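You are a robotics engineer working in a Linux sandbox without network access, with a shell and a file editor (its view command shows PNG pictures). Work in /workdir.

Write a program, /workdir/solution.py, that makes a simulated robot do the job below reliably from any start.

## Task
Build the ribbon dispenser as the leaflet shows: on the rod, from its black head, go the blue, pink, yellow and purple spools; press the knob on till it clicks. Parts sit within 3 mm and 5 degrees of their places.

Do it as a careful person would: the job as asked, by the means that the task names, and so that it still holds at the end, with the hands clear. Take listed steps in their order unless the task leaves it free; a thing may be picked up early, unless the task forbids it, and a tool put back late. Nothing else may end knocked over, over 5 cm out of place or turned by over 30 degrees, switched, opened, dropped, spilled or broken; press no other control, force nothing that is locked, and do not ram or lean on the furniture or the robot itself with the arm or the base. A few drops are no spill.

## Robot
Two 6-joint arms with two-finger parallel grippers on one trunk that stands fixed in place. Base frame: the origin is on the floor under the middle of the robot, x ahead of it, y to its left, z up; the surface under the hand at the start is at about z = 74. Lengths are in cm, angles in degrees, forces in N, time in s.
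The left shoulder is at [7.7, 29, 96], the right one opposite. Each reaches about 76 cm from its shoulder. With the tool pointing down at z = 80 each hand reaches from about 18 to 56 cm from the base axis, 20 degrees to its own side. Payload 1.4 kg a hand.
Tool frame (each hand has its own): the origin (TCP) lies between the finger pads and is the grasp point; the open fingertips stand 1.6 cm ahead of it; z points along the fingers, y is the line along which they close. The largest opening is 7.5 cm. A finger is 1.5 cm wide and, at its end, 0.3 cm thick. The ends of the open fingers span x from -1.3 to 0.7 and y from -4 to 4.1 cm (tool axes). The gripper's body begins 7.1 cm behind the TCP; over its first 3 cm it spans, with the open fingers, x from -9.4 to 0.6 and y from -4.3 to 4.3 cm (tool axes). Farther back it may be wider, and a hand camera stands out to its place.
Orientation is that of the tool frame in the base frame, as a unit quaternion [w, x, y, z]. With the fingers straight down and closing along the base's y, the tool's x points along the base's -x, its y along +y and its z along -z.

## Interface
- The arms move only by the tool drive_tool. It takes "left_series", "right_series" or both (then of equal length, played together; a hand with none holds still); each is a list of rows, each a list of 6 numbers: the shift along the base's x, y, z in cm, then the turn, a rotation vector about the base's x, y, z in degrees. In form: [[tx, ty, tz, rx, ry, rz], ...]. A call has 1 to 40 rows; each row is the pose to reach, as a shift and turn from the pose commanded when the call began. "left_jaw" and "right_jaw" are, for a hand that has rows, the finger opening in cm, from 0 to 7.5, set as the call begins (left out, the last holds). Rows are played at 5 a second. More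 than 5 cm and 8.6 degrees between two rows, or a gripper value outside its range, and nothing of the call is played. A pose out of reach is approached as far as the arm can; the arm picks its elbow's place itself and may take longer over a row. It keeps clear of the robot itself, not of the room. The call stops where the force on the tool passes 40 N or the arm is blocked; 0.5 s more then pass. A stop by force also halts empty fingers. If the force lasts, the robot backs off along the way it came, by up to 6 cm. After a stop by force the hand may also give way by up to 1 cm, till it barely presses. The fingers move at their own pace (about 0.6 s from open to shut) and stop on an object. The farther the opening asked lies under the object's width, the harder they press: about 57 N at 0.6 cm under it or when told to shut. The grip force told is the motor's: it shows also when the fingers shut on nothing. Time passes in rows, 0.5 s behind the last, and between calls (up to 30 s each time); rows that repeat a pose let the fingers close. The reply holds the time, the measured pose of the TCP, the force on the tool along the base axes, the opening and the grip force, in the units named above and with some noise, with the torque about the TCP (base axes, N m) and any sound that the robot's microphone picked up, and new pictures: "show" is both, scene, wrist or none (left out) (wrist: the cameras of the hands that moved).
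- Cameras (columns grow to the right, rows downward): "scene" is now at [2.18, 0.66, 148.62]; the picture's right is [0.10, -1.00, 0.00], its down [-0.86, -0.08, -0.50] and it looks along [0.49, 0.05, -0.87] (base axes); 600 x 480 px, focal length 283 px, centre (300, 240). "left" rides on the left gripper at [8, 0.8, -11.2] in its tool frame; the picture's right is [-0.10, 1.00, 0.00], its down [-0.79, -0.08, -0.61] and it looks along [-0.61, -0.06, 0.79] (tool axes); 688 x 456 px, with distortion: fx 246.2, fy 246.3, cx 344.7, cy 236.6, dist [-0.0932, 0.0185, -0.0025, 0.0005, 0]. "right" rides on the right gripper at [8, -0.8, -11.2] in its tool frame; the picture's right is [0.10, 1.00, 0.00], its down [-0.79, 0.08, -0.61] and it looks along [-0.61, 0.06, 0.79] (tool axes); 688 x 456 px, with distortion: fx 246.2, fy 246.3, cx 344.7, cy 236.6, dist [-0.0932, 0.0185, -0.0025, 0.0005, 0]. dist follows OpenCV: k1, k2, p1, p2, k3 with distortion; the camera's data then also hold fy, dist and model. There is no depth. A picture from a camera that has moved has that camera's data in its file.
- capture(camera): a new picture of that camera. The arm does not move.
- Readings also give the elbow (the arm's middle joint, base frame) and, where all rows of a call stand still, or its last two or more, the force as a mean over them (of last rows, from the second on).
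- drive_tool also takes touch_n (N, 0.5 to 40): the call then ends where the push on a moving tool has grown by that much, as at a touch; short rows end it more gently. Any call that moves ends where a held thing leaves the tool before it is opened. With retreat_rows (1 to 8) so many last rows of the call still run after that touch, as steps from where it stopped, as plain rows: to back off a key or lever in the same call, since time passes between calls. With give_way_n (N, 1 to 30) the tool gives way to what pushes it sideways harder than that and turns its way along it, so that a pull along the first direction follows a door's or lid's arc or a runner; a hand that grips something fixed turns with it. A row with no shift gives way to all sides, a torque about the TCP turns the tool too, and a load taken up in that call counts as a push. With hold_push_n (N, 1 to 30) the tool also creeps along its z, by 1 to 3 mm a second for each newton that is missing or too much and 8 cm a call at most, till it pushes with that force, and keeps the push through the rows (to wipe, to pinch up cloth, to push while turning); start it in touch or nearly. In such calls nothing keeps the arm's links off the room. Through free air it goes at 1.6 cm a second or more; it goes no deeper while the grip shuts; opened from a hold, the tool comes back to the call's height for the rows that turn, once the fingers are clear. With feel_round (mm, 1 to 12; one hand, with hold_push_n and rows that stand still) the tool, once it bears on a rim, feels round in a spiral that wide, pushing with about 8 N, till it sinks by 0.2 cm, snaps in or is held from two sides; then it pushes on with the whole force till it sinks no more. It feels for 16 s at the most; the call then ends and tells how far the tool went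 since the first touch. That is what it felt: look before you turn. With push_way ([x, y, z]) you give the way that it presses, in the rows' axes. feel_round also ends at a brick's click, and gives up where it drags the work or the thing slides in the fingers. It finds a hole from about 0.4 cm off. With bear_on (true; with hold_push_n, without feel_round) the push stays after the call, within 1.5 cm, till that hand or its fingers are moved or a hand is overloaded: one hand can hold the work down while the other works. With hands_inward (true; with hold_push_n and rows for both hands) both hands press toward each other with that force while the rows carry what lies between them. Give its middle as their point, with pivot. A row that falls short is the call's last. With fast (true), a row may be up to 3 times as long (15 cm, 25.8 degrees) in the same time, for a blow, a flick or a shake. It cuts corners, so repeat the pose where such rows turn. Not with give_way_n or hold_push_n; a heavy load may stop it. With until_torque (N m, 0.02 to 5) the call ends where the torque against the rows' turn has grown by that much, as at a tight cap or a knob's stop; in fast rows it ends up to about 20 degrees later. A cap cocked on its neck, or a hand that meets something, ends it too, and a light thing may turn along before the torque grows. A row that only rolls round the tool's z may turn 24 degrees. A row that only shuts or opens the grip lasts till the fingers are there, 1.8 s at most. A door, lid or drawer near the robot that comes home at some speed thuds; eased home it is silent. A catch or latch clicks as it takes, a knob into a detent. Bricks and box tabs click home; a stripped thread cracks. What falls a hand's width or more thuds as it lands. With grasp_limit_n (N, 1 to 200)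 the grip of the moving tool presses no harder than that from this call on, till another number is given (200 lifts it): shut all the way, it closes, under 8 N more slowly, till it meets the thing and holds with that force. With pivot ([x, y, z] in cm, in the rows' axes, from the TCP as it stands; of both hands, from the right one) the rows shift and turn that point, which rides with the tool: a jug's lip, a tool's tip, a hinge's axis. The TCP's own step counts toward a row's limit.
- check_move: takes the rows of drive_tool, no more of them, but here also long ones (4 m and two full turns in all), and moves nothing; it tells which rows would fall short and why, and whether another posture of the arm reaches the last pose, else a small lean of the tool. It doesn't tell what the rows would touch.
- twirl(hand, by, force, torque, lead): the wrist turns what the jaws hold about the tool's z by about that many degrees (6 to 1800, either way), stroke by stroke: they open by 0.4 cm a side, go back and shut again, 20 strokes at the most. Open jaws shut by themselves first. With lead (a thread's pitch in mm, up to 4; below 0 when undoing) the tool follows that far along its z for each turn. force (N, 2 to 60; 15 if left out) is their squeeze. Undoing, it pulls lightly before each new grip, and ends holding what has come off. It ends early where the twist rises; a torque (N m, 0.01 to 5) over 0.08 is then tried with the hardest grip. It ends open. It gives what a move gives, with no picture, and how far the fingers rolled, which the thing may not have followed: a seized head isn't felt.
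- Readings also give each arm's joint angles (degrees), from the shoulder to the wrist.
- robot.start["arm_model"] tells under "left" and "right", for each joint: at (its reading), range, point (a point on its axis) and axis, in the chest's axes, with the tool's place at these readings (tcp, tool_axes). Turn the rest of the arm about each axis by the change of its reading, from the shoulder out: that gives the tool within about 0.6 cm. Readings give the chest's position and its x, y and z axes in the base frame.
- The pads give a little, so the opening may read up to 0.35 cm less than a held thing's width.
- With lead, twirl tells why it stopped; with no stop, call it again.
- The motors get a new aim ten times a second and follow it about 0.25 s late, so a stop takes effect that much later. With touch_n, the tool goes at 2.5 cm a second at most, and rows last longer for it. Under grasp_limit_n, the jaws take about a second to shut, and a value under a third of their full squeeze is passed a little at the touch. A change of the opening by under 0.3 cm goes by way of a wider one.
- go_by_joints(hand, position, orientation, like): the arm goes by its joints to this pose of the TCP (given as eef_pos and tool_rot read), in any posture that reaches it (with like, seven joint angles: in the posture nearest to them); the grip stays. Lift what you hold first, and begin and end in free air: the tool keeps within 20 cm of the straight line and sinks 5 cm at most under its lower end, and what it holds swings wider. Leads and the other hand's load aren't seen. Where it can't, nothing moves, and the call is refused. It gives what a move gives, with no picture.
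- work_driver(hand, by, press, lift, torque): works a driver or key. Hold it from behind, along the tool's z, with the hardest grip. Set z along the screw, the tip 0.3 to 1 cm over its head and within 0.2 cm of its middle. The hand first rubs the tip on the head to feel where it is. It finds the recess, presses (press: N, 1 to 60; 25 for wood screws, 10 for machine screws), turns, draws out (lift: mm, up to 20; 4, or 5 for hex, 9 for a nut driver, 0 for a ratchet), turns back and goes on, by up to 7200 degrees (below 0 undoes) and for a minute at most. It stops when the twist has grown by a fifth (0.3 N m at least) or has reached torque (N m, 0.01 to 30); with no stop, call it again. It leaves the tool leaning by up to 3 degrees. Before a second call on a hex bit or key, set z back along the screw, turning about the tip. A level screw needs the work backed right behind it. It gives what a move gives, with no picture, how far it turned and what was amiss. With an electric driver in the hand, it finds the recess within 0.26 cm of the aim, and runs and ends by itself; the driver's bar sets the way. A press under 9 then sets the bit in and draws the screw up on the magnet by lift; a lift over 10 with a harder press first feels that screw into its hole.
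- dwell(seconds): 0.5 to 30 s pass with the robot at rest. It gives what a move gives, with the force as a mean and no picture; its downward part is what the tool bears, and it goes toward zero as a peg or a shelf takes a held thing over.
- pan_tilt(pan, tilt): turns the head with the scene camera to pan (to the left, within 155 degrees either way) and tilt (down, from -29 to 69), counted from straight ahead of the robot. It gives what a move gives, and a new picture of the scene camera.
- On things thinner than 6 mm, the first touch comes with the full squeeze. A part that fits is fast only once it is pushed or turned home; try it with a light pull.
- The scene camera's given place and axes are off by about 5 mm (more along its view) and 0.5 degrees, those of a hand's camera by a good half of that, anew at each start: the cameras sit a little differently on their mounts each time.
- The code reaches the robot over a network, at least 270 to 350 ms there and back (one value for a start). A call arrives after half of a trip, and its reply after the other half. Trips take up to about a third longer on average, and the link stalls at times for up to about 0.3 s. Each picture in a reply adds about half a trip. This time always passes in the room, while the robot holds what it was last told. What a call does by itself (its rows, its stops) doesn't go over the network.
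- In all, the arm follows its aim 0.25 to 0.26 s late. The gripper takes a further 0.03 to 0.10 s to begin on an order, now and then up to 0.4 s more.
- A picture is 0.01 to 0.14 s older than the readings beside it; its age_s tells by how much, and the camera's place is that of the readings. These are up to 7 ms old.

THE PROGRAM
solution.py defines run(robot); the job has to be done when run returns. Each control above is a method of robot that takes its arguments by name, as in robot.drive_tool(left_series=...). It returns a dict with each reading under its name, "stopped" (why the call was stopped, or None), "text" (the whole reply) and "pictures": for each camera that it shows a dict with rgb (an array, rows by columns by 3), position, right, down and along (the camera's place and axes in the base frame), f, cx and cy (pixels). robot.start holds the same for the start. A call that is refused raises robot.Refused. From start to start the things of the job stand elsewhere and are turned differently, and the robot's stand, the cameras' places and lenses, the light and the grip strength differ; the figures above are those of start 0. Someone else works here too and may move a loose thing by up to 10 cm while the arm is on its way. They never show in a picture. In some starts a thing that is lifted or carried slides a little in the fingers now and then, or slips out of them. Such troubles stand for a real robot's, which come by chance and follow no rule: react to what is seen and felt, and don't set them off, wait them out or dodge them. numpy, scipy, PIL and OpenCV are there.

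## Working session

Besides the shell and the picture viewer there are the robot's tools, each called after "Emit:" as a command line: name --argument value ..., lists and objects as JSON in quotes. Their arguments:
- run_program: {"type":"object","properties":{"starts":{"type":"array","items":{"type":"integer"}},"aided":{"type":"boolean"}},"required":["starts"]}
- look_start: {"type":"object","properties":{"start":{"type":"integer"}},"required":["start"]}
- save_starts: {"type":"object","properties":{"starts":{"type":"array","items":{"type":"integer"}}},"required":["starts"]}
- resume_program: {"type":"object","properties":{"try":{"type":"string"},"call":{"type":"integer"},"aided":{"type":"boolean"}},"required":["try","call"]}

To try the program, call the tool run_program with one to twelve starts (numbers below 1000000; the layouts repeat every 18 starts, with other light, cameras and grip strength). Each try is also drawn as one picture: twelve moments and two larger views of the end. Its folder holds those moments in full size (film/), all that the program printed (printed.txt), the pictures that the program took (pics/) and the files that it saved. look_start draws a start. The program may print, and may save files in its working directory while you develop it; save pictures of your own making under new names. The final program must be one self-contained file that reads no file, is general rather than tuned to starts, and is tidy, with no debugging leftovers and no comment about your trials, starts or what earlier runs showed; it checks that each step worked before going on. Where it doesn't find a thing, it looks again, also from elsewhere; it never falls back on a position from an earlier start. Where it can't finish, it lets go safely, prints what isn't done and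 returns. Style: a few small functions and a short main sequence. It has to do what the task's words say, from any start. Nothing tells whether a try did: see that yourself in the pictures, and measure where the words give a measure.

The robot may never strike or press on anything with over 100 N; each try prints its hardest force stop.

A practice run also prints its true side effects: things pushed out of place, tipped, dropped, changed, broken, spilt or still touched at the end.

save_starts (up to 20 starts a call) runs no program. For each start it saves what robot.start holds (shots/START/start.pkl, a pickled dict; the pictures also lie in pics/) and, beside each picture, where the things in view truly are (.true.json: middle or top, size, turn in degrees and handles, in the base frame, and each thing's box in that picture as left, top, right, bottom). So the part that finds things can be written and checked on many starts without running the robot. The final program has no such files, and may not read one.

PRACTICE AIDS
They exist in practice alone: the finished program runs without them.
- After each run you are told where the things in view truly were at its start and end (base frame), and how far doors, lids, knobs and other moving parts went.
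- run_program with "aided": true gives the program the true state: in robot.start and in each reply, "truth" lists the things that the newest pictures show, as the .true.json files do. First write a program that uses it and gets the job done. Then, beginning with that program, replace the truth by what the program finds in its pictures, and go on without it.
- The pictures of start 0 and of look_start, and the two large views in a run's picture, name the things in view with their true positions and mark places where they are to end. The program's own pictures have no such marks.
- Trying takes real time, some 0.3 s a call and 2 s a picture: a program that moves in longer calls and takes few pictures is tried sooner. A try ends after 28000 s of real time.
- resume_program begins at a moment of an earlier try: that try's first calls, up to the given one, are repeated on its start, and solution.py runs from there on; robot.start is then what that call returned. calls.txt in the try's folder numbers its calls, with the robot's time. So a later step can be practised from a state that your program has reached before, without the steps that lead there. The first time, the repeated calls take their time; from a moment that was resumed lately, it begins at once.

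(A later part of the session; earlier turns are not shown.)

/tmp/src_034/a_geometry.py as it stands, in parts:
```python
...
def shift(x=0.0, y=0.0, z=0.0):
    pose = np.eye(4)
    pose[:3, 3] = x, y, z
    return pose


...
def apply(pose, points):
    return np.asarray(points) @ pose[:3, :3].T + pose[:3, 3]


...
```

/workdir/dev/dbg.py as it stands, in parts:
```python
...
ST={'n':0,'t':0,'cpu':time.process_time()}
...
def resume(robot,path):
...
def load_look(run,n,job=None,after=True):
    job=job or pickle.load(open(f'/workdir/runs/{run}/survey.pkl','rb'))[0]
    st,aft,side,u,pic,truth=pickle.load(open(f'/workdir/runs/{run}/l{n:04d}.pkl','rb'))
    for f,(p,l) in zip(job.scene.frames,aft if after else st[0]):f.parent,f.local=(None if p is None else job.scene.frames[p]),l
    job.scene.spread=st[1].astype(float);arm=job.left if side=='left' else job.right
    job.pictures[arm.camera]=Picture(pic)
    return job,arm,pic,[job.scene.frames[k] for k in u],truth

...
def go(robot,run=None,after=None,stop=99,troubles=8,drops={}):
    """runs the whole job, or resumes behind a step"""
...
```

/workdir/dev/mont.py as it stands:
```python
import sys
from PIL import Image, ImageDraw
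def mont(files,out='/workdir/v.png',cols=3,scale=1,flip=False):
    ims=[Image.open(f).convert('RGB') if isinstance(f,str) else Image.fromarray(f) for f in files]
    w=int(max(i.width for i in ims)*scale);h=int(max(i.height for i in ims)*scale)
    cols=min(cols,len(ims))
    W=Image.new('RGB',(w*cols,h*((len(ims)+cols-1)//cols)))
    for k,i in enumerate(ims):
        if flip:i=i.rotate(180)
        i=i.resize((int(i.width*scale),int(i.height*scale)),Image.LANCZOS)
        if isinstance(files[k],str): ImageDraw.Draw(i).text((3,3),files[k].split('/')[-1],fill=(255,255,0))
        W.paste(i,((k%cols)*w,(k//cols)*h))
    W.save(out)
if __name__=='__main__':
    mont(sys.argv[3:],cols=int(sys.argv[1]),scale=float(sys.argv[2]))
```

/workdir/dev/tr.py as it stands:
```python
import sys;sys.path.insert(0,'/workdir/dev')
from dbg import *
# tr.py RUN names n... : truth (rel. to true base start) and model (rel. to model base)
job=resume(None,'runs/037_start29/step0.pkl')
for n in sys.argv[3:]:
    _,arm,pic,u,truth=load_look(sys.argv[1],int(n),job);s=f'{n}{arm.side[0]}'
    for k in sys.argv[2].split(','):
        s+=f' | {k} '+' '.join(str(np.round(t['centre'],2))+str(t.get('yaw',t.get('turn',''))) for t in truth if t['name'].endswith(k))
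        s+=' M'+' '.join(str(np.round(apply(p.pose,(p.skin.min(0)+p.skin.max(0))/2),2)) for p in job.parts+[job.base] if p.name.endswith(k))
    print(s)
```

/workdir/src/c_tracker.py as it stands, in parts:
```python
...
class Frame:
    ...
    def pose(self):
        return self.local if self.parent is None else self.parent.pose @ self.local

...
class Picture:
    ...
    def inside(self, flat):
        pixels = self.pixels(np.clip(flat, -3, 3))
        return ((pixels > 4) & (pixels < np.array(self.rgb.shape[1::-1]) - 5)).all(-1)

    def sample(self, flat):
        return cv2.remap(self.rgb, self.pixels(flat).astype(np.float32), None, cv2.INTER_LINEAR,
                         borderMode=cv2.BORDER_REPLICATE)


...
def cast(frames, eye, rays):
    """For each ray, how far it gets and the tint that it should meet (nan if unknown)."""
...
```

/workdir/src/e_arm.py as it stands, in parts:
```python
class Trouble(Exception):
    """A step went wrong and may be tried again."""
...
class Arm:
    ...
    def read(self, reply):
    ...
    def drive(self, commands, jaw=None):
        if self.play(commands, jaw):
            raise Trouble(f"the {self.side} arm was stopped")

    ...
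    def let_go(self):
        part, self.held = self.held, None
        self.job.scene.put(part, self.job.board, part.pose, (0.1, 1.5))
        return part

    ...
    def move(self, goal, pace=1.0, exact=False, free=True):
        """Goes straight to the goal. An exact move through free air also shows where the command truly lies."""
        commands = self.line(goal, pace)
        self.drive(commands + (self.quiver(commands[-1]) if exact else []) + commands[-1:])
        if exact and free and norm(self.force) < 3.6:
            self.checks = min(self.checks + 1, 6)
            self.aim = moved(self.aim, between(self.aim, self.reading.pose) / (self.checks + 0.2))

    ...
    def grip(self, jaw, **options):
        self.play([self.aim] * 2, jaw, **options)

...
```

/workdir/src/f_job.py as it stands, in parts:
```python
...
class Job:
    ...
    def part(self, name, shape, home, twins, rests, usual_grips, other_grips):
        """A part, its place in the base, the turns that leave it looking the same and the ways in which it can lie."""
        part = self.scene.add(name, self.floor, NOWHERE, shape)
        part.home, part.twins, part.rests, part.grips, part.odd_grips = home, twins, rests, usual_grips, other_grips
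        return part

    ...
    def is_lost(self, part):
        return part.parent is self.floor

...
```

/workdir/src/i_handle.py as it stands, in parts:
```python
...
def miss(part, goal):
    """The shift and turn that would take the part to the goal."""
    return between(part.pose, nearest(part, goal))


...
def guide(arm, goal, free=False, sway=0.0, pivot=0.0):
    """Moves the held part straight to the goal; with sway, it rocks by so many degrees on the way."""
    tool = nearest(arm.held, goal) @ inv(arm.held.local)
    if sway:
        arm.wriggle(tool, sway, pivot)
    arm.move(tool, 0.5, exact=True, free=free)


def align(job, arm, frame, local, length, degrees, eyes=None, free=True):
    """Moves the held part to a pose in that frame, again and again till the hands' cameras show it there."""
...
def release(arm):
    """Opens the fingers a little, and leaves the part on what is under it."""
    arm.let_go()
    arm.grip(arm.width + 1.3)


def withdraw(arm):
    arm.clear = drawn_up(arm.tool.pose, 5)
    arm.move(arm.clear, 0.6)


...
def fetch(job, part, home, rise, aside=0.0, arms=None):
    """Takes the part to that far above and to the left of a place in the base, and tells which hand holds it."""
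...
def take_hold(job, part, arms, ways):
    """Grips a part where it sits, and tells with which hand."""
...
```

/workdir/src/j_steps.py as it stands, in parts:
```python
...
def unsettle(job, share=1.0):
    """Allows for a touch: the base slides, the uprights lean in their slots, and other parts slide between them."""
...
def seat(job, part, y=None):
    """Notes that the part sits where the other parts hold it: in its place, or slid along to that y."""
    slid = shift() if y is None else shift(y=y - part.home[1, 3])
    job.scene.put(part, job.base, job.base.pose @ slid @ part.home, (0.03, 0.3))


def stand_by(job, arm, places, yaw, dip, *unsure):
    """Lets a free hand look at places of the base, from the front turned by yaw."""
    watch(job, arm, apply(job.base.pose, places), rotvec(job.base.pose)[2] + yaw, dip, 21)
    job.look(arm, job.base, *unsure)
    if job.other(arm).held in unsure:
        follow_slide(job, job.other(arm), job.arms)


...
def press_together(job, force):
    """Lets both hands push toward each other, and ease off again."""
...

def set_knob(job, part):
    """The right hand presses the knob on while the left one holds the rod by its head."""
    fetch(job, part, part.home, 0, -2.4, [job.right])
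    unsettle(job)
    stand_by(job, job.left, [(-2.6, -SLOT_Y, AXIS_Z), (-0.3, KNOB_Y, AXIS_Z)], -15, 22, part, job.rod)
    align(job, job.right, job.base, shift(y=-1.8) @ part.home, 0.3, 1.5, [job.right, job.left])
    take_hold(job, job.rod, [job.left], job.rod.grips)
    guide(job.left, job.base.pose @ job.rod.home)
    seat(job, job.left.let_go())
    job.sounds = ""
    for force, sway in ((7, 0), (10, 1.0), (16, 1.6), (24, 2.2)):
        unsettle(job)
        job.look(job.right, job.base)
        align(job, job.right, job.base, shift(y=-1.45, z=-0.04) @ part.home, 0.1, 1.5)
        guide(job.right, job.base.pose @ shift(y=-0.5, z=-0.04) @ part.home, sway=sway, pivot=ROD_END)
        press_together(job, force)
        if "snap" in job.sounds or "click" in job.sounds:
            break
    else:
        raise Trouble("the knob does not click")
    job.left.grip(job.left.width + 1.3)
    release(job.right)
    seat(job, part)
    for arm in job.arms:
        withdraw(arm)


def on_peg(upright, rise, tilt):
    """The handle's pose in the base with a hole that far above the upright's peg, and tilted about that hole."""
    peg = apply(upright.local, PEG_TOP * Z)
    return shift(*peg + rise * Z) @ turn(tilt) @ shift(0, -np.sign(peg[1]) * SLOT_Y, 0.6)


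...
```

```bash
cd /workdir && dev/lg 040_start8 682 730 | grep -v inhand | cut -c1-140; python dev/tr.py 040_start8 knob,rod,upright,base 443 445 451 453 2>&1 | cut -c1-260
```

```text
set_knob knob
pick knob 
 [432] r drive 16 t1503 lag [-.19 .02 .06 .71 .14 .34] w2.22 [0 0 0]
 [433] look r [.02 .12 .07 .16 -.03 .14] boar 67/.68 base 81/.61 knob 16/.89
watch left 
 [435] l drive 54 t1519 lag [.06 -.27 .15 1.03 -.59 -.72] w.52 [0 0 1]
 [436] look l [-.15 .07 -.23 -.31 -.08 -.41] boar 332/.52 base 105/.77 base 105/.77 knob 14/.53 rod 25/.63
 [437] r drive 10 t1524 lag [-.15 -.02 -.02 .37 -.19 .42] w2.22 [-1 1 0]
 [438] look r [.04 -.16 -.02 -.07 .13 -.05] boar 70/.68 base 70/.44 knob 16/.92
 [439] look l [.01 .03 -.01 .03 .04 -.05] boar 333/.54 base 112/.77 knob 14/.52
 miss knob [.11 .08 .05 .47 0 .14]
pick rod 
 [440] l drive 39 t1537 lag [.09 -.24 .08 -.77 -.54 -.26] w4.03 [-1 0 1]
 [441] look l [-.06 -.11 .21 .3 .09 .42] boar 85/.63 base 65/.81 rod 6/.65
 [442] l drive 17 t1542 lag [.08 -.29 -.03 -.64 -.57 -.5] w4.03 [0 1 1]
 [443] look l [.12 .2 -.04 0 .11 .11] boar 80/.56 base 60/.67 rod 0/1.00
 [444] l drive 10 t1546 lag [.08 -.03 -.05 -.2 -.04 -.02] w4.03 [1 0 1]
 [445] l grip 2 t1548 lag [0 -.07 -.02 -.1 -.09 -.16] w2.26 [0 0 0]
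 [446] l drive 10 t1550 lag [.04 .02 -.01 .07 -.26 .08] w2.26 [-1 1 0]
 [447] look r [-.02 .02 0 .08 -.09 .09] boar 72/.65 base 74/.55 base 74/.55
 [448] r drive 11 t1555 lag [0 -.11 -.17 -.16 .22 -.01] w2.22 [1 0 0]
 [449] look r [-.03 .07 -.01 -.07 .05 .07] boar 67/.67 base 78/.55 knob 14/.96
 miss knob [.01 .03 .18 .1 0 -.66]
 [450] r drive 10 t1558 lag [-.11 .12 -.07 -.05 .23 .24] w2.22 [1 0 0]
 [451] look r [.06 -.05 -.03 .02 -.02 -.17] boar 67/.70 base 76/.60 knob 14/.97
 miss knob [.06 -.05 .1 -.06 0 -.16]
 [452] r drive 10 t1562 lag [-.05 .02 -.03 -.06 .22 -.1] w2.22 [0 0 0]
 [453] look r [-.02 .02 .03 -.05 -.07 .08] boar 67/.70 base 80/.56 knob 14/.97
 miss knob [.07 -.02 0 -.01 0 -.04]
 [454] r drive 11 t1567 lag [.03 -.49 -.25 -1.36 .29 -.52] w2.22 [-1 -2 0]
 [457] look r [-.02 -.02 .01 -.08 -.03 -.13] boar 68/.69 base 78/.60 base 78/.60
 [458] r drive 11 t1576 lag [-.05 .47 .24 1.76 -.34 .69] w2.22 [0 1 0]
 [459] look r [-.08 .2 -.02 .09 -.02 .16] boar 66/.68 base 81/.58 knob 12/.97
 miss knob [.15 -.67 -.26 -1.85 .05 -.92]
 [460] r drive 11 t1580 lag [-.13 .14 .07 .46 .03 .28] w2.22 [-1 0 0]
 [461] look r [0 0 0 .05 .03 -.01] boar 67/.69 base 80/.60 knob 15/.97
 miss knob [.13 -.11 -.09 -.62 .01 -.29]
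 [462] r drive 10 t1584 lag [.01 .08 .11 .09 .03 .17] w2.22 [0 1 1]
 [463] look r [.02 0 .03 .02 -.08 -.03] boar 68/.67 base 75/.59 knob 14/.97
 miss knob [-.04 -.06 -.15 -.21 .01 -.23]
443l | knob [ 45.1 -14.4  79.6]-178.0 M[ 45.19 -13.81  79.76] | rod [45.  -4.9 79.7]2.0 M[45.27 -4.17 79.7 ] | upright [ 45.1 -11.1  80.6]-90.0 [45.   0.8 80.6]-90.0 M[ 45.2  -10.63  80.71] [45.28  1.71 80.69] | base [45.1 -5.  76.1]-90.0 M[45.31 -4.33 76.15]
Traceback (most recent call last):
  File "/workdir/dev/tr.py", line 6, in <module>
    _,arm,pic,u,truth=load_look(sys.argv[1],int(n),job);s=f'{n}{arm.side[0]}'
                      ~~~~~~~~~^^^^^^^^^^^^^^^^^^^^^^^^
  File "/workdir/dev/dbg.py", line 72, in load_look
    st,aft,side,u,pic,truth=pickle.load(open(f'/workdir/runs/{run}/l{n:04d}.pkl','rb'))
                                        ~~~~^^^^^^^^^^^^^^^^^^^^^^^^^^^^^^^^^^^^^^^^^^
FileNotFoundError: [Errno 2] No such file or directory: '/workdir/runs/040_start8/l0445.pkl'
```

```bash
cd /workdir && cat dev/zoom.py; python dev/zoom.py 040_start8 60 374:k:0,0,-1.2 387:k:0,0,-1.2 439:k:0,0,-1.2 453:k:0,0,-1.2 457:k:0,0,-1.2 391:k:0,0,-1.2; python dev/tr.py 040_start8 knob,rod,base 449 451 453 457 463 2>&1 | cut -c1-260
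```

```text
import sys; sys.path.insert(0,'/workdir/dev')
from dbg import *
# zoom.py RUN half_px n:frameindex:x,y,z ...   (frame: b=base r=rod k=knob h=handle)
job=resume(None,'/workdir/runs/014_start0/step6.pkl');ims=[];H=int(sys.argv[2]);k=max(1,240//H)
for a in sys.argv[3:]:
    n,f,p=a.split(':');job,arm,pic,u,truth=load_look(sys.argv[1],int(n),job)
    fr={'b':job.base,'r':job.rod,'k':job.knob,'h':job.handle,'B':job.board,'t':arm.tool}[f]
    P=Picture(pic);s=apply(inv(arm.camera.pose)@fr.pose,np.array(eval(p),float));c=P.pixels(s[:2]/s[2]).round().astype(int)
    c=np.clip(c,H,np.array(pic['rgb'].shape[1::-1])-H)
    im=pic['rgb'][c[1]-H:c[1]+H,c[0]-H:c[0]+H];im=cv2.resize((255*(im/255.)**.55).astype('uint8'),None,fx=k,fy=k,interpolation=cv2.INTER_CUBIC)
    e=Edges(job.scene.frames,arm.camera,P).measure(5);o,t=e.nearest(np.zeros(len(e.flat)),.8)
    for q,tt in zip(P.pixels(e.flat),t):
        u,v=np.round((q-c+H+.5)*k-.5).astype(int)
        if u>0 and v>0:im[v:v+2,u:u+2]=(0,255,0) if tt>.3 else (255,0,255)
    ims.append(im[::-1,::-1,::-1])
while len(ims)%3 and len(ims)>3:ims.append(ims[0]*0)
cv2.imwrite('/workdir/v.png',np.vstack([np.hstack(ims[i:i+3]) for i in range(0,len(ims),3)]))
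449r | knob [ 45.1 -13.8  79.4]-179.0 M[ 45.15 -13.17  79.54] | rod [45.  -4.7 79.7]-1.0 M[45.37 -3.75 79.78] | base [45.1 -5.  76.1]-90.0 M[45.36 -4.09 76.15]
451r | knob [ 45.1 -13.8  79.5]-180.0 M[ 45.1  -13.07  79.63] | rod [45.  -4.7 79.7]-1.0 M[45.38 -3.73 79.78] | base [45.1 -5.  76.1]-90.0 M[45.38 -4.07 76.15]
453r | knob [ 45.  -13.8  79.6]-180.0 M[ 45.09 -13.08  79.72] | rod [45.  -4.7 79.7]-1.0 M[45.4  -3.7  79.78] | base [45.1 -5.  76.1]-90.0 M[45.39 -4.05 76.15]
457r | knob [ 45.3 -13.5  79.2]-180.0 M[ 45.3  -12.77  79.38] | rod [45.1 -4.4 79.7]-1.0 M[45.43 -3.63 79.78] | base [45.1 -5.  76.1]-90.0 M[45.43 -3.98 76.15]
463r | knob [ 45.3 -13.7  79.7]-179.0 M[ 45.26 -12.92  79.88] | rod [45.  -4.6 79.7]-3.0 M[45.44 -3.59 79.78] | base [45.1 -5.  76.1]-90.0 M[45.44 -3.93 76.15]
```

View /workdir/v.png

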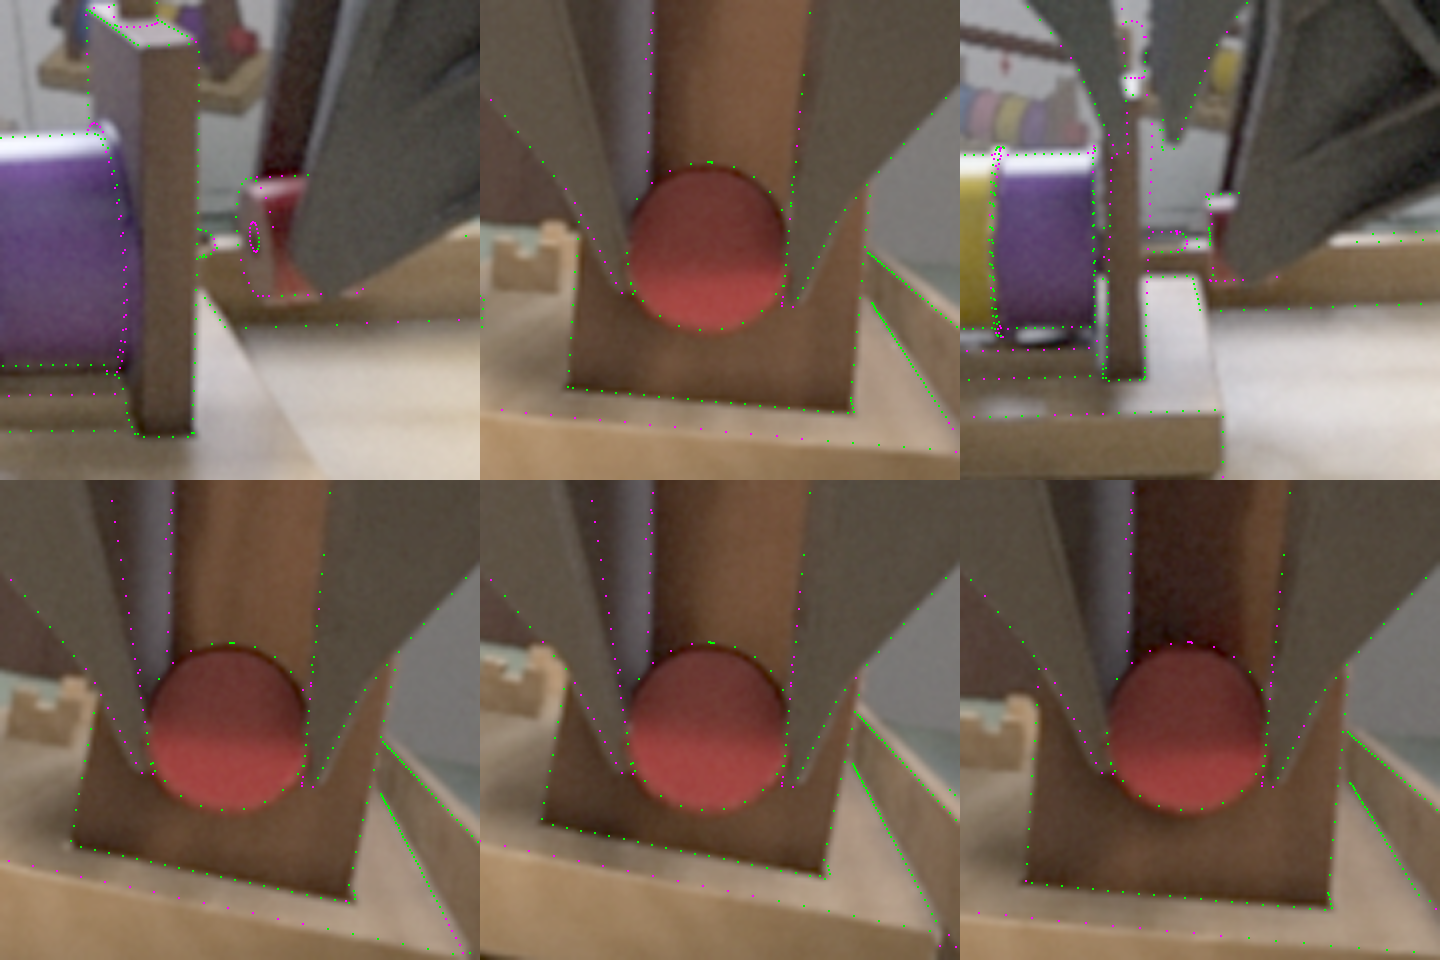

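```bash
cd /workdir && cat dev/sub.py dev/go dev/build dev/lib.py | head -90
```

```text
def sub(p,*pairs):
    s=open(p).read()
    for a,b in pairs:
        assert s.count(a)==1,(p,a,s.count(a))
        s=s.replace(a,b)
    open(p,'w').write(s)
#!/bin/bash
printf 'import sys; sys.path.insert(0,"/workdir/dev")\nimport dbg\ndef run(robot):\n    dbg.go(robot,%s)\n' "$1" > /workdir/solution.py
#!/bin/bash
cd /workdir && python3 - <<'P'
import glob
t='\n\n'.join(open(f).read() for f in sorted(glob.glob('src/[a-z]_*.py')))
t=''.join(l for l in t.splitlines(True) if '# DEV' not in l)
open('solution.py','w').write(t);compile(t,'s','exec');print(t.count('\n'),'lines')
P
import glob,os,sys,pickle
os.environ.setdefault('OPENBLAS_NUM_THREADS','1')
sys.path.insert(0,'/workdir/dev')
for _f in sorted(glob.glob('/workdir/src/[a-z]_*.py')):
    exec(compile(open(_f).read(),_f,'exec'))
from mont import mont
np.set_printoptions(precision=2,suppress=True,linewidth=200)
def overlay(frames,camera,data,k=2,flip=True,gamma=.7):
    pic=Picture(data);e=Edges(frames,camera,pic).measure(5)
    im=cv2.resize((255*(data['rgb']/255.)**gamma).astype('uint8'),None,fx=k,fy=k,interpolation=cv2.INTER_CUBIC)
    o,t=e.nearest(np.zeros(len(e.flat)),.8)
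    for p,tt in zip(pic.pixels(e.flat),t):
        u,v=np.round((p+.5)*k-.5).astype(int);im[v:v+1+(k>1),u:u+1+(k>1)]=(0,255,0) if tt>.3 else (255,0,255)
    return np.ascontiguousarray(im[::-1,::-1]) if flip else im
def readpose(d,h):
    T=shift(*d[h+'_eef_pos']);T[:3,:3]=Rotation.from_quat(d[h+'_tool_rot'],scalar_first=True).as_matrix();return T
def campose(c):
    T=shift(*c['position']);T[:3,:3]=Rotation.from_matrix(np.array([c['right'],c['down'],c['along']]).T).as_matrix();return T
```

```bash
cd /workdir && python - <<'E'
import sys;sys.path.insert(0,'dev')
from sub import sub
s=open('src/j_steps.py').read()
a=s.index('def set_knob(');b=s.index('def on_peg(')
s=s[:a]+'''def span(job):
    return norm(job.left.reading.place - job.right.reading.place)


def press_on(job, aim):
    """Tries the knob on the rod's tip, presses ever harder if it goes on, and tells whether it is then fast."""
    unsettle(job, 0.3)
    align(job, job.right, job.base, shift(y=-1.6) @ aim, 0.1, 1.5)
    apart, job.sounds = span(job), ""
    guide(job.right, job.base.pose @ shift(y=-0.5) @ aim)
    for force, depth in ((7, 0.6), (14, 1.1), (22, 1.1), (30, 1.1)):
        if apart - span(job) < depth:
            break
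        press_together(job, force)
        if "snap" in job.sounds or "click" in job.sounds:
            return True
    guide(job.right, job.base.pose @ shift(y=-1.7) @ aim)
    return apart - span(job) > 1.1


def set_knob(job, part):
    """The right hand presses the knob on while the left one holds the rod by its head."""
    fetch(job, part, part.home, 0, -2.4, [job.right])
    unsettle(job)
    stand_by(job, job.left, [(-2.6, -SLOT_Y, AXIS_Z), (-0.3, KNOB_Y, AXIS_Z)], -15, 22, part, job.rod)
    align(job, job.right, job.base, shift(y=-1.8) @ part.home, 0.3, 1.5, [job.right, job.left])
    take_hold(job, job.rod, [job.left], job.rod.grips)
    guide(job.left, job.base.pose @ job.rod.home)
    seat(job, job.left.let_go())
    steady = job.left.tool.pose
    for x, z in ((0, 0), (0, 0.22), (0.22, 0.12), (-0.22, 0.12), (0, -0.2), (0, 0.45)):
        if press_on(job, shift(x, 0, z) @ part.home):
            break
        job.left.move(steady, 0.5, exact=True)
    else:
        raise Trouble("the knob does not click")
    job.left.grip(job.left.width + 1.3)
    release(job.right)
    seat(job, part)
    for arm in job.arms:
        withdraw(arm)


'''+s[b:]
open('src/j_steps.py','w').write(s)
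E
cat > solution.py <<'E'
import sys; sys.path.insert(0,"/workdir/dev")
import dbg,lib
from lib import *
def press_on(job,aim):
    steady=job.left.aim
    for x,z in [(0,0),(0,.15),(0,.3),(0,.45),(0,-.15),(0,-.3),(.15,0.05),(.3,0.05),(-.15,0.05),(-.3,0.05),(.15,.25),(-.15,.25),(0,0)]:
        aim=shift(x,0,z)@job.knob.home
        unsettle(job,.3)
        align(job, job.right, job.base, shift(y=-1.6) @ aim, 0.1, 1.5)
        m=miss(job.knob,job.base.pose@shift(y=-1.6)@job.knob.home)
        T={t['name']:t['centre'] for t in dbg.ST['truth']}
        apart=span(job)
        guide(job.right, job.base.pose @ shift(y=-0.5) @ aim)
        print(x,z,'at',-m[:3],'gain %.2f'%(apart-span(job)),'end',-miss(job.knob,job.base.pose@job.knob.home)[:3],[v for k,v in T.items() if k.endswith(('knob','rod'))],job.base.place)
        guide(job.right, job.base.pose @ shift(y=-1.7) @ aim)
        job.left.drive([steady]*2)
    return _p(job,job.knob.home)
_p=lib.press_on;lib.press_on=press_on
def run(robot):
    dbg.go(robot,'040_start8',8,stop=10)
E
```

```text
(no output)
```

Emit:
resume_program --try "040_start8" --call 336 --aided true

```text
start 8: the program ran to its end; ended at 6041 s after 1875 calls; force stops 0; side effects: none; picture: runs/041_start8/film.png
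truly, at the start (base frame, cm): dispenser upright middle [45.0, 11.5, 80.0], turned -90.0 degrees; dispenser upright middle [45.0, 17.5, 80.0], turned -90.0 degrees; blue ribbon spool middle [46.0, -30.0, 75.9], turned -90.0 degrees; pink ribbon spool middle [37.5, -21.0, 75.9], turned -90.0 degrees; yellow ribbon spool middle [46.0, -21.0, 75.9], turned -90.0 degrees; purple ribbon spool middle [37.5, -30.0, 75.9], turned -90.0 degrees; steel spool rod middle [35.7, 18.1, 76.6], turned 0.0 degrees; dispenser handle middle [35.5, -3.0, 75.2], turned -90.0 degrees; red rod knob middle [35.5, -15.0, 75.5], turned -90.0 degrees; ribbon project board middle [41.5, -5.0, 75.5], turned -90.0 degrees; dispenser base middle [45.0, -5.0, 76.1], turned -90.0 degrees
truly, at the end (base frame, cm): dispenser upright middle [45.6, -10.7, 80.6], turned -89.0 degrees; dispenser upright middle [45.4, 1.2, 80.6], turned -89.0 degrees; blue ribbon spool middle [45.4, -1.0, 79.7], turned 1.0 degrees; pink ribbon spool middle [45.4, -3.6, 79.7], turned 1.0 degrees; yellow ribbon spool middle [45.5, -6.2, 79.7], turned 1.0 degrees; purple ribbon spool middle [45.5, -8.8, 79.7], turned -179.0 degrees; steel spool rod middle [45.5, -4.3, 79.7], turned 0.0 degrees; dispenser handle middle [35.8, -2.9, 75.2], turned -90.0 degrees; red rod knob middle [45.7, -12.2, 79.7], turned -179.0 degrees; red napkin middle [36.4, -54.5, 75.7], its own corners [[42.9, -44.8, 74.5], [38.7, -51.4, 74.0], [28.7, -64.0, 74.1], [40.9, -53.3, 77.8]], 28% lying open; folded cream t-shirt middle [57.3, -54.3, 77.1], turned -89.0 degrees; folded cream t-shirt middle [56.6, -53.8, 75.0], turned -91.0 degrees
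14 end [ 0.11 -1.15 -0.17] [[45.5, -4.0, 79.6], [45.9, -13.1, 79.5]] [44.59 -3.81 74.6 ]
0.3 0.05 at [0.31 0.2  0.17] gain 0.14 end [ 0.35 -1.13 -0.14] [[45.5, -4.1, 79.6], [46.1, -13.1, 79.6]] [44.6  -3.82 74.6 ]
-0.15 0.05 at [-0.2   0.64  0.35] gain 0.59 end [-0.19 -0.36  0.27] [[45.5, -4.2, 79.7], [45.6, -12.6, 79.7]] [44.58 -3.82 74.6 ]
-0.3 0.05 at [-0.28  0.32  0.32] gain 0.84 end [-0.2  -0.42  0.32] [[45.4, -4.3, 79.7], [45.6, -12.9, 79.7]] [44.58 -3.81 74.6 ]
0.15 0.25 at [-0.13  0.55  0.64] gain 0.41 end [-0.12 -0.48  0.41] [[45.6, -4.7, 79.8], [45.8, -12.6, 80.0]] [44.64 -3.82 74.6 ]
-0.15 0.25 at [-0.18  0.47  0.46] gain 0.43 end [-0.09 -0.55  0.37] [[45.5, -4.8, 79.8], [45.7, -12.7, 79.9]] [44.64 -3.87 74.6 ]
0 0 at [ 0.13 -0.35 -0.01] gain 0.21 end [ 0.09 -1.61 -0.6 ] [[45.5, -4.5, 79.7], [46.0, -13.6, 79.4]] [44.62 -3.88 74.6 ]
0 0 at [-0.07  0.14  0.07] gain 0.14 end [ 0.07 -1.17 -0.2 ] [[45.5, -4.0, 79.7], [45.8, -13.1, 79.5]] [44.58 -3.88 74.6 ]
0 0.15 at [-0.17  0.32  0.31] gain 0.84 end [-0.18 -0.42  0.22] [[45.6, -4.3, 79.7], [45.8, -12.9, 79.7]] [44.6 -3.9 74.6]
0 0.3 at [-0.07 -0.02  0.3 ] gain 1.03 end [-0.04 -0.57  0.37] [[45.6, -4.3, 79.7], [45.9, -13.2, 79.7]] [44.62 -3.91 74.6 ]
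0 0.45 at [-0.09  0.09  0.56] gain 0.79 end [-0.02 -0.62  0.43] [[45.6, -4.4, 79.8], [45.9, -13.1, 79.9]] [44.66 -3.95 74.6 ]
0 -0.15 at [-0.14  0.09  0.12] gain 0.86 end [-0.09 -0.63  0.16] [[45.5, -4.3, 79.6], [45.8, -13.1, 79.6]] [44.63 -3.94 74.6 ]
0 -0.3 at [-0.14  0.34  0.16] gain 0.75 end [-0.15 -0.49  0.13] [[45.5, -4.3, 79.6], [45.8, -12.9, 79.6]] [44.61 -3.99 74.6 ]
0.15 0.05 at [ 0.55 -0.17 -0.08] gain 0.21 end [ 0.34 -1.47 -0.5 ] [[45.5, -4.4, 79.6], [46.4, -13.4, 79.3]] [44.66 -4.07 74.6 ]
0.3 0.05 at [0.24 0.05 0.02] gain 0.16 end [ 0.29 -1.24 -0.19] [[45.5, -4.2, 79.6], [46.1, -13.2, 79.5]] [44.65 -4.04 74.6 ]
-0.15 0.05 at [-0.14  0.29  0.27] gain 0.84 end [-0.14 -0.45  0.23] [[45.5, -4.3, 79.7], [45.7, -13.0, 79.7]] [44.64 -4.09 74.6 ]
-0.3 0.05 at [-0.26  0.13  0.14] gain 0.89 end [-0.25 -0.56  0.14] [[45.4, -4.3, 79.6], [45.6, -13.2, 79.6]] [44.61 -4.08 74.6 ]
0.15 0.25 at [-0.02 -0.04  0.2 ] gain 0.99 end [-0.02 -0.65  0.22] [[45.6, -4.4, 79.6], [45.9, -13.3, 79.6]] [44.66 -4.13 74.6 ]
-0.15 0.25 at [-0.09  0.01  0.3 ] gain 0.97 end [-0.15 -0.61  0.22] [[45.5, -4.4, 79.7], [45.8, -13.2, 79.7]] [44.66 -4.16 74.6 ]
0 0 at [-0.07 -0.03  0.13] gain 1.02 end [-0.08 -0.54  0.16] [[45.6, -4.3, 79.6], [45.8, -13.3, 79.6]] [44.65 -4.16 74.6 ]
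```

```bash
cd /workdir; head -28 runs/041_start8/printed.txt | tr -s ' ' | cut -c1-150; grep -n "set_knob\|snap\|STEP" runs/041_start8/log.txt | head -20; grep -v "^\[" runs/041_start8/printed.txt | wc -l
```

```text
0 0 at [0.05 0.04 0.02] gain 0.92 end [ 0.06 -0.6 0.03] [[45.0, -4.6, 79.7], [45.1, -14.2, 79.8]] [45.3 -4.55 74.58]
0 0.15 at [ 0.01 -0.01 0.12] gain 1.09 end [ 0.04 -0.56 0.06] [[45.0, -4.6, 79.7], [45.0, -14.2, 79.9]] [45.29 -4.57 74.58]
0 0.3 at [-0.01 0.01 0.19] gain 0.79 end [ 0.01 -0.77 -0.01] [[45.1, -4.6, 79.7], [45.0, -14.3, 80.2]] [45.29 -4.58 74.58]
0 0.45 at [ 0.01 -0.07 0.39] gain 0.84 end [-0.02 -0.77 0.23] [[45.1, -4.6, 79.7], [45.0, -14.3, 80.4]] [45.27 -4.56 74.58]
0 -0.15 at [-0.07 -0.01 -0.22] gain 0.94 end [ 0.07 -0.66 -0.26] [[45.1, -4.5, 79.7], [44.9, -14.3, 80.0]] [45.25 -4.57 74.58]
0 -0.3 at [-0.04 -0.08 -0.35] gain 1.07 end [ 0.09 -0.59 -0.44] [[45.1, -4.5, 79.7], [44.9, -14.4, 79.9]] [45.27 -4.58 74.58]
0.15 0.05 at [0.22 0.01 0.03] gain 0.88 end [ 0.15 -0.69 -0.07] [[45.1, -4.5, 79.7], [45.2, -14.3, 80.3]] [45.28 -4.58 74.58]
0.3 0.05 at [ 0.35 -0.03 0.07] gain 0.96 end [ 0.29 -0.64 -0.12] [[45.1, -4.5, 79.7], [45.3, -14.4, 80.4]] [45.29 -4.58 74.58]
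-0.15 0.05 at [-0.15 -0. 0.06] gain 0.93 end [-0.05 -0.64 -0.09] [[45.1, -4.5, 79.7], [44.8, -14.4, 80.4]] [45.3 -4.58 74.58]
-0.3 0.05 at [-0.32 -0.02 0.03] gain 0.95 end [-0.24 -0.65 -0.13] [[45.1, -4.5, 79.7], [44.7, -14.4, 80.3]] [45.29 -4.58 74.58]
0.15 0.25 at [0.15 0.05 0.2 ] gain 0.90 end [ 0.16 -0.64 0.08] [[45.1, -4.5, 79.7], [45.1, -14.3, 80.5]] [45.29 -4.59 74.58]
0 0 at [-0.05 0.06 -0.11] gain 0.82 end [-0.04 -0.69 -0.16] [[45.1, -4.6, 79.7], [45.0, -14.2, 79.8]] [45.27 -4.56 74.58]
0 0.15 at [ 0.06 -0.04 0.17] gain 0.82 end [-0.03 -0.75 -0.04] [[45.1, -4.5, 79.7], [45.1, -14.3, 80.1]] [45.23 -4.55 74.58]
0 0.3 at [ 0.01 -0. 0.25] gain 0.86 end [-0.03 -0.72 0.2 ] [[45.1, -4.5, 79.7], [45.1, -14.2, 80.2]] [45.22 -4.54 74.58]
0 0.45 at [0.03 0.01 0.5 ] gain 0.89 end [-0.01 -0.69 0.31] [[45.1, -4.4, 79.7], [45.1, -14.2, 80.4]] [45.21 -4.54 74.58]
0 -0.15 at [ 0.08 -0.02 -0.16] gain 0.88 end [-0.06 -0.7 -0.34] [[45.1, -4.4, 79.7], [45.1, -14.3, 79.8]] [45.23 -4.55 74.58]
0 -0.3 at [-0.03 0.03 -0.35] gain 0.88 end [-0.04 -0.66 -0.49] [[45.1, -4.4, 79.7], [45.0, -14.2, 79.6]] [45.23 -4.55 74.58]
0.15 0.05 at [ 0.09 -0.01 -0.01] gain 0.92 end [ 0.19 -0.68 0.03] [[45.1, -4.4, 79.7], [45.1, -14.3, 80.0]] [45.24 -4.56 74.58]
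0.3 0.05 at [ 0.28 -0.04 0.06] gain 0.91 end [ 0.25 -0.7 -0.17] [[45.1, -4.4, 79.7], [45.3, -14.3, 80.1]] [45.24 -4.56 74.58]
-0.15 0.05 at [-0.22 0.04 0.05] gain 0.90 end [-0.18 -0.64 -0.12] [[45.1, -4.5, 79.7], [44.8, -14.2, 80.1]] [45.27 -4.58 74.58]
-0.3 0.05 at [-0.28 -0.04 0.08] gain 0.92 end [-0.27 -0.68 -0.1 ] [[45.1, -4.4, 79.7], [44.7, -14.3, 80.2]] [45.27 -4.56 74.58]
0.15 0.25 at [0.09 0.03 0.27] gain 0.97 end [ 0.15 -0.6 0.13] [[45.1, -4.4, 79.6], [45.1, -14.2, 80.4]] [45.27 -4.59 74.58]
-0.15 0.25 at [-0.16 -0. 0.17] gain 0.95 end [-0.2 -0.63 0.12] [[45.1, -4.4, 79.6], [44.9, -14.3, 80.3]] [45.28 -4.57 74.58]
0 0 at [-0.02 0.03 -0.07] gain 0.89 end [-0.04 -0.67 -0.12] [[45.1, -4.4, 79.6], [45.0, -14.3, 80.0]] [45.29 -4.57 74.58]
0 0 at [-0.05 0.06 0.04] gain 0.61 end [ 0. -0.82 -0.28] [[45.1, -4.8, 79.7], [45.0, -14.2, 80.2]] [45.28 -4.56 74.58]
0 0.15 at [-0.06 0.07 0.18] gain 0.60 end [-0.03 -0.85 -0.09] [[45.2, -4.7, 79.7], [45.1, -14.2, 80.3]] [45.26 -4.57 74.58]
0 0.3 at [-0.02 -0. 0.23] gain 0.70 end [-0.01 -0.84 0.03] [[45.2, -4.6, 79.7], [45.1, -14.3, 80.4]] [45.25 -4.55 74.58]
0 0.45 at [-0.04 0.02 0.41] gain 0.77 end [-0.02 -0.78 0.27] [[45.2, -4.6, 79.7], [45.1, -14.3, 80.6]] [45.24 -4.56 74.58]
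1:set_knob  knob
152:set_knob: the knob is held the wrong way round
158:set_knob  knob
201:set_knob: the knob is held the wrong way round
206:set_knob  knob
232:set_knob: the knob slipped out of the fingers
239:set_knob  knob
1106:set_knob: the knob does not click
1112:set_knob  knob
1147:set_knob: the knob is held the wrong way round
1156:set_knob  knob
1707:set_knob: the knob is held the wrong way round
1713:set_knob  knob
1718:set_knob: the knob slipped out of the fingers
1726:set_knob  knob
2635:  [2024] drive_tool ['heard: snap']
2932:  [2199] drive_tool ['heard: snap']
2937:STEP 9 set_knob True call 2204 t6013 cpu571 peg-7.84 peg6.13 bl4.01 pi1.27 ye-1.56 pu-4.32 ro6.70 kn-7.60 | False-5.8 tTrue6.1 bl3.9 pi1.3 ye-1.3 pu-3.9 l rod0.6  knob-7.3  base0.0
217
```

```bash
cd /workdir && dev/lg 041_start8 1 75 | cut -c1-130; du -sh runs/041_start8; df -h /workdir | tail -1
```

```text
set_knob knob
pick knob 
 [337] l drive 40 t1199 lag [.29 -.09 .15 .22 -.49 -.49] w3.55 [1 0 0]
 [338] r drive 20 t1204 lag [-.01 .02 -.04 .14 .4 .22] w3.96 [0 0 0]
 ends knob .0 -> 5.1 
 [339] look r [.01 -.1 -.09 .15 -.01 -.2] boar 232/.66 base 129/.77 knob 48/.59
 [340] r drive 16 t1210 lag [-.05 -.01 -.03 -.03 .26 -.02] w3.96 [0 -1 1]
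 [341] look r [.05 .01 .01 -.11 -.48 .06] boar 188/.61 base 92/.49 knob 43/.54
 [342] r grip 2 t1212 lag [-.01 -.02 0 -.02 -.01 0] w2.22 [0 0 0]
 [344] r drive 46 t1224 lag [.04 -.1 .05 -.48 -.09 .05] w2.22 [0 0 0]
 ends knob 5.1 -> 4.4 
 [345] look r [-.13 .2 .12 .57 .11 0] boar 120/.64 base 47/.65 knob 29/.61
 inhand knob [-.42 -.06 .07 .04 3.25 0] 
watch left 
 [347] l drive 52 t1239 lag [-.03 -.09 .17 .22 -.3 -.21] w.52 [0 0 1]
 [348] look l [.08 -.08 -.14 -.31 .08 .26] boar 219/.76 base 122/.82 base 122/.82 knob 29/.59 rod 29/.57
 inhand knob [-.04 -.05 -.03 .26 2.5 .05] 
 [349] r drive 11 t1244 lag [-.05 .09 .01 -.18 .09 .02] w2.22 [1 0 0]
 [350] look r [.01 -.12 -.03 .05 -.08 -.2] boar 122/.67 base 45/.65 knob 30/.47
 ends knob 4.8 -> 5.4 
 [351] look l [-.01 -.01 -.02 .06 .05 -.01] boar 207/.78 base 106/.92 knob 23/.55
 inhand knob [-.06 -.05 -.05 .3 1.95 .05] 
 miss knob [.03 .03 .02 -.44 0 .13]
pick rod 
 [352] l drive 36 t1257 lag [.05 -.07 .17 -.12 .14 .21] w4.03 [0 0 1]
 [353] look l [-.13 -.02 .15 .09 .01 -.32] boar 88/.64 base 64/.77 rod 8/.65
 [354] l drive 17 t1262 lag [.03 -.1 .19 -.46 -.08 -.06] w4.03 [0 0 0]
 [355] look l [.04 .06 -.04 -.22 -.07 .26] boar 80/.62 base 55/.69 rod 0/1.00
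 [356] l drive 10 t1266 lag [-.04 -.04 .05 -.32 -.01 .1] w4.03 [-2 0 0]
 [357] l grip 2 t1268 lag [.01 -.06 .08 -.23 -.19 .05] w2.26 [0 0 0]
 [358] l drive 10 t1271 lag [-.02 .08 -.04 -.06 0 -.08] w2.26 [0 0 0]
 [359] r drive 10 t1274 lag [.03 -.04 .05 .04 .03 -.02] w2.22 [0 0 0]
 [360] look r [-.02 0 -.02 .08 .02 0] boar 123/.68 base 41/.63 knob 30/.46
 inhand knob [-.08 -.05 -.05 .32 1.46 .05] 
 miss knob [-.05 -.04 -.02 -.6 .01 -.19]
 [361] r drive 12 t1278 lag [.06 -.09 .03 -.05 -.07 .07] w2.22 [0 0 -1]
 [362] r drive 12 t1282 lag [.05 -.03 .04 .02 -.09 -.06] w2.22 [2 1 1]
 [363] l drive 2 t1283 lag [.03 .07 -.02 -.06 0 -.08] w2.26 [-1 0 0]
 [364] r drive 10 t1286 lag [-.03 -.05 -.07 -.16 .03 -.14] w2.22 [1 0 0]
 [365] look r [-.02 .04 -.02 .01 .03 .12] boar 117/.70 base 43/.62 knob 30/.49
 inhand knob [-.11 -.05 -.05 .29 1.21 .05] 
 miss knob [.04 0 .11 -.11 0 0]
 [366] r drive 10 t1290 lag [.03 -.07 -.02 0 -.04 -.1] w2.22 [0 0 -1]
 [367] look r [-.02 .05 .01 -.03 .01 .08] boar 119/.70 base 43/.59 knob 30/.51
 inhand knob [-.14 -.05 -.05 .25 1.05 .05] 
 miss knob [-.01 .01 .03 -.13 0 .1]
 [368] r drive 12 t1295 lag [.04 -.06 -.08 -.46 .15 -.12] w2.22 [-1 1 -1]
 [369] r drive 12 t1298 lag [.06 .01 .06 .02 -.11 0] w2.22 [0 0 1]
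 [370] l drive 2 t1299 lag [.06 .01 .01 -.13 .01 -.26] w2.26 [0 0 0]
 [371] r drive 10 t1302 lag [-.03 .02 -.05 .03 .01 0] w2.22 [0 0 -2]
 [372] look r [.04 -.14 .02 -.01 .02 -.27] boar 121/.68 base 43/.61 knob 30/.52
 inhand knob [-.17 -.05 -.04 .18 1.09 .05] 
 miss knob [-.02 .12 .07 .03 0 .37]
 [373] r drive 10 t1306 lag [.01 -.02 -.05 -.04 .03 -.01] w2.22 [-1 0 0]
 [374] look r [-.03 .11 .02 .01 -.1 .24] boar 116/.73 base 41/.61 knob 30/.52
 inhand knob [-.2 -.06 -.03 .16 1.34 .04] 
 miss knob [.02 -.1 .07 .28 0 -.18]
 [375] r drive 10 t1310 lag [.2 -.11 .1 -.07 -.15 .13] w2.22 [-2 0 0]
 ends knob 5.8 -> 6.4 
 [376] look r [0 .03 .01 -.04 .03 -.06] boar 117/.71 base 42/.60 knob 30/.53
 inhand knob [-.24 -.06 -.01 .17 1.7 .04] 
 miss knob [-.19 .07 -.05 .47 0 -.05]
 [377] r drive 10 t1314 lag [-.03 .06 0 -.24 .07 .09] w2.22 [0 0 1]
 [378] look r [.02 -.07 -.04 .12 .06 -.01] boar 122/.70 base 41/.62 knob 29/.54
 inhand knob [-.29 -.07 .02 .22 2.21 .04] 
 miss knob [.01 -.01 .11 .63 0 -.11]
 [379] r drive 12 t1319 lag [.01 -.26 -.29 -1.12 .01 -.2] w2.22 [1 -1 0]
 [380] r drive 12 t1322 lag [-.01 .01 -.03 .08 .04 -.02] w2.22 [0 0 0]
 [381] l drive 2 t1324 lag [.01 .04 -.02 -.02 .12 -.22] w2.26 [0 0 0]
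 [382] r drive 10 t1327 lag [-.01 -.03 -.05 -.02 -.1 .02] w2.22 [-1 1 0]
 ends knob 6.3 -> 5.8 
 [383] look r [0 -.03 .04 -.03 -.17 -.06] boar 119/.70 base 42/.61 knob 29/.55
 inhand knob [-.34 -.07 .03 .26 2.56 .04] 
 miss knob [-.01 .07 .06 .41 0 .06]
 [384] r drive 12 t1331 lag [-.02 -.27 -.2 -.74 .31 -.26] w2.22 [-1 -1 1]
812M	runs/041_start8
/dev/vda        252G   11G   71G  13% /
```

```bash
cd /workdir && rm -f runs/041_start8/l1*.pkl runs/041_start8/l2*.pkl && cat > dev/t7.py <<'E'
import sys;sys.path.insert(0,'/workdir/dev')
from dbg import *
import glob
job=resume(None,'runs/037_start29/step0.pkl')
def pit(job,camera,picture):
    knob=job.knob
    eye=apply(inv(knob.pose),camera.place);end=np.sign(eye[2])
    face=knob.pose@shift(z=.9*end)
    ticks=np.arange(-1.1,1.11,.1)
    places=apply(face,np.stack([*np.meshgrid(ticks,ticks),np.zeros((23,23))],-1))
    seen=apply(inv(camera.pose),places)
    if seen[...,2].min()<1:return
    flat=seen[...,:2]/seen[...,2:]
    if not picture.inside(flat).all():return
    px=0.6*picture.focal[0]*(abs(eye[2])-.9)/norm(eye)**2
    d=cast([f for f in job.scene.frames if f is not knob],camera.place,places[5:18:3,5:18:3].reshape(-1,3)-camera.place)[0]
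    if d.min()<1:return
    rgb=picture.sample(flat)
    light=cv2.GaussianBlur(np.log(rgb.sum(2)+10),(0,0),1)
    hat=cv2.morphologyEx(light,cv2.MORPH_BLACKHAT,cv2.getStructuringElement(cv2.MORPH_ELLIPSE,(9,9)))
    ring=[(round(5.5*np.cos(a)),round(5.5*np.sin(a))) for a in np.arange(12)*np.pi/6]
    c=(np.min([np.roll(light,r,(0,1)) for r in ring],0)-light)[7:16,7:16].max()
    return end,px,hat[8:15,8:15].max(),c,rgb.mean((0,1))
R=[]
for a in sys.argv[1:]:
    for f in sorted(glob.glob(f'runs/{a}/l0*.pkl')):
        n=int(f[-8:-4]);_,arm,pic,u,truth=load_look(a,n,job)
        if job.is_lost(job.knob):continue
        r=pit(job,arm.camera,job.pictures[arm.camera])
        if r and r[1]>2:R.append((a,n,job.knob in u,job.knob.parent.name,*r))
pickle.dump(R,open('/tmp/pit.pkl','wb'))
for lo,hi in ((2,3),(3,4),(4,5),(5,7),(7,99)):
    for end in (-1,1):
        S=[r for r in R if r[4]==end and lo<r[5]<=hi]
        if S:print(lo,hi,end,len(S),'hat',np.percentile([r[6] for r in S],[0,5,50,95,100]),'ring',np.percentile([r[7] for r in S],[0,5,50,95,100]))
E
timeout 400 python dev/t7.py 038_start3 038_start6 038_start11 038_start17 038_start2 040_start8 040_start9 040_start10 040_start12 040_start14 041_start8
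```

```text
2 3 -1 4 hat [0.03 0.09 0.47 0.79 0.84] ring [-0.51 -0.44  0.18  0.78  0.84]
2 3 1 71 hat [0.   0.01 0.02 0.04 0.06] ring [-0.01 -0.01  0.    0.02  0.04]
3 4 -1 2 hat [0.02 0.08 0.62 1.17 1.23] ring [-0.    0.06  0.64  1.21  1.28]
3 4 1 90 hat [0.   0.01 0.02 0.06 1.4 ] ring [-0.1  -0.03 -0.    0.02  1.03]
4 5 1 78 hat [0.   0.   0.01 0.26 1.37] ring [-0.16 -0.05 -0.    0.16  1.42]
5 7 1 184 hat [0.   0.   0.01 0.03 0.05] ring [-0.09 -0.04 -0.01  0.01  0.02]
7 99 -1 3 hat [1.15 1.18 1.39 1.53 1.55] ring [1.13 1.15 1.38 1.52 1.54]
7 99 1 285 hat [0.   0.   0.01 1.61 1.66] ring [-0.18 -0.15 -0.02  1.6   1.65]
```

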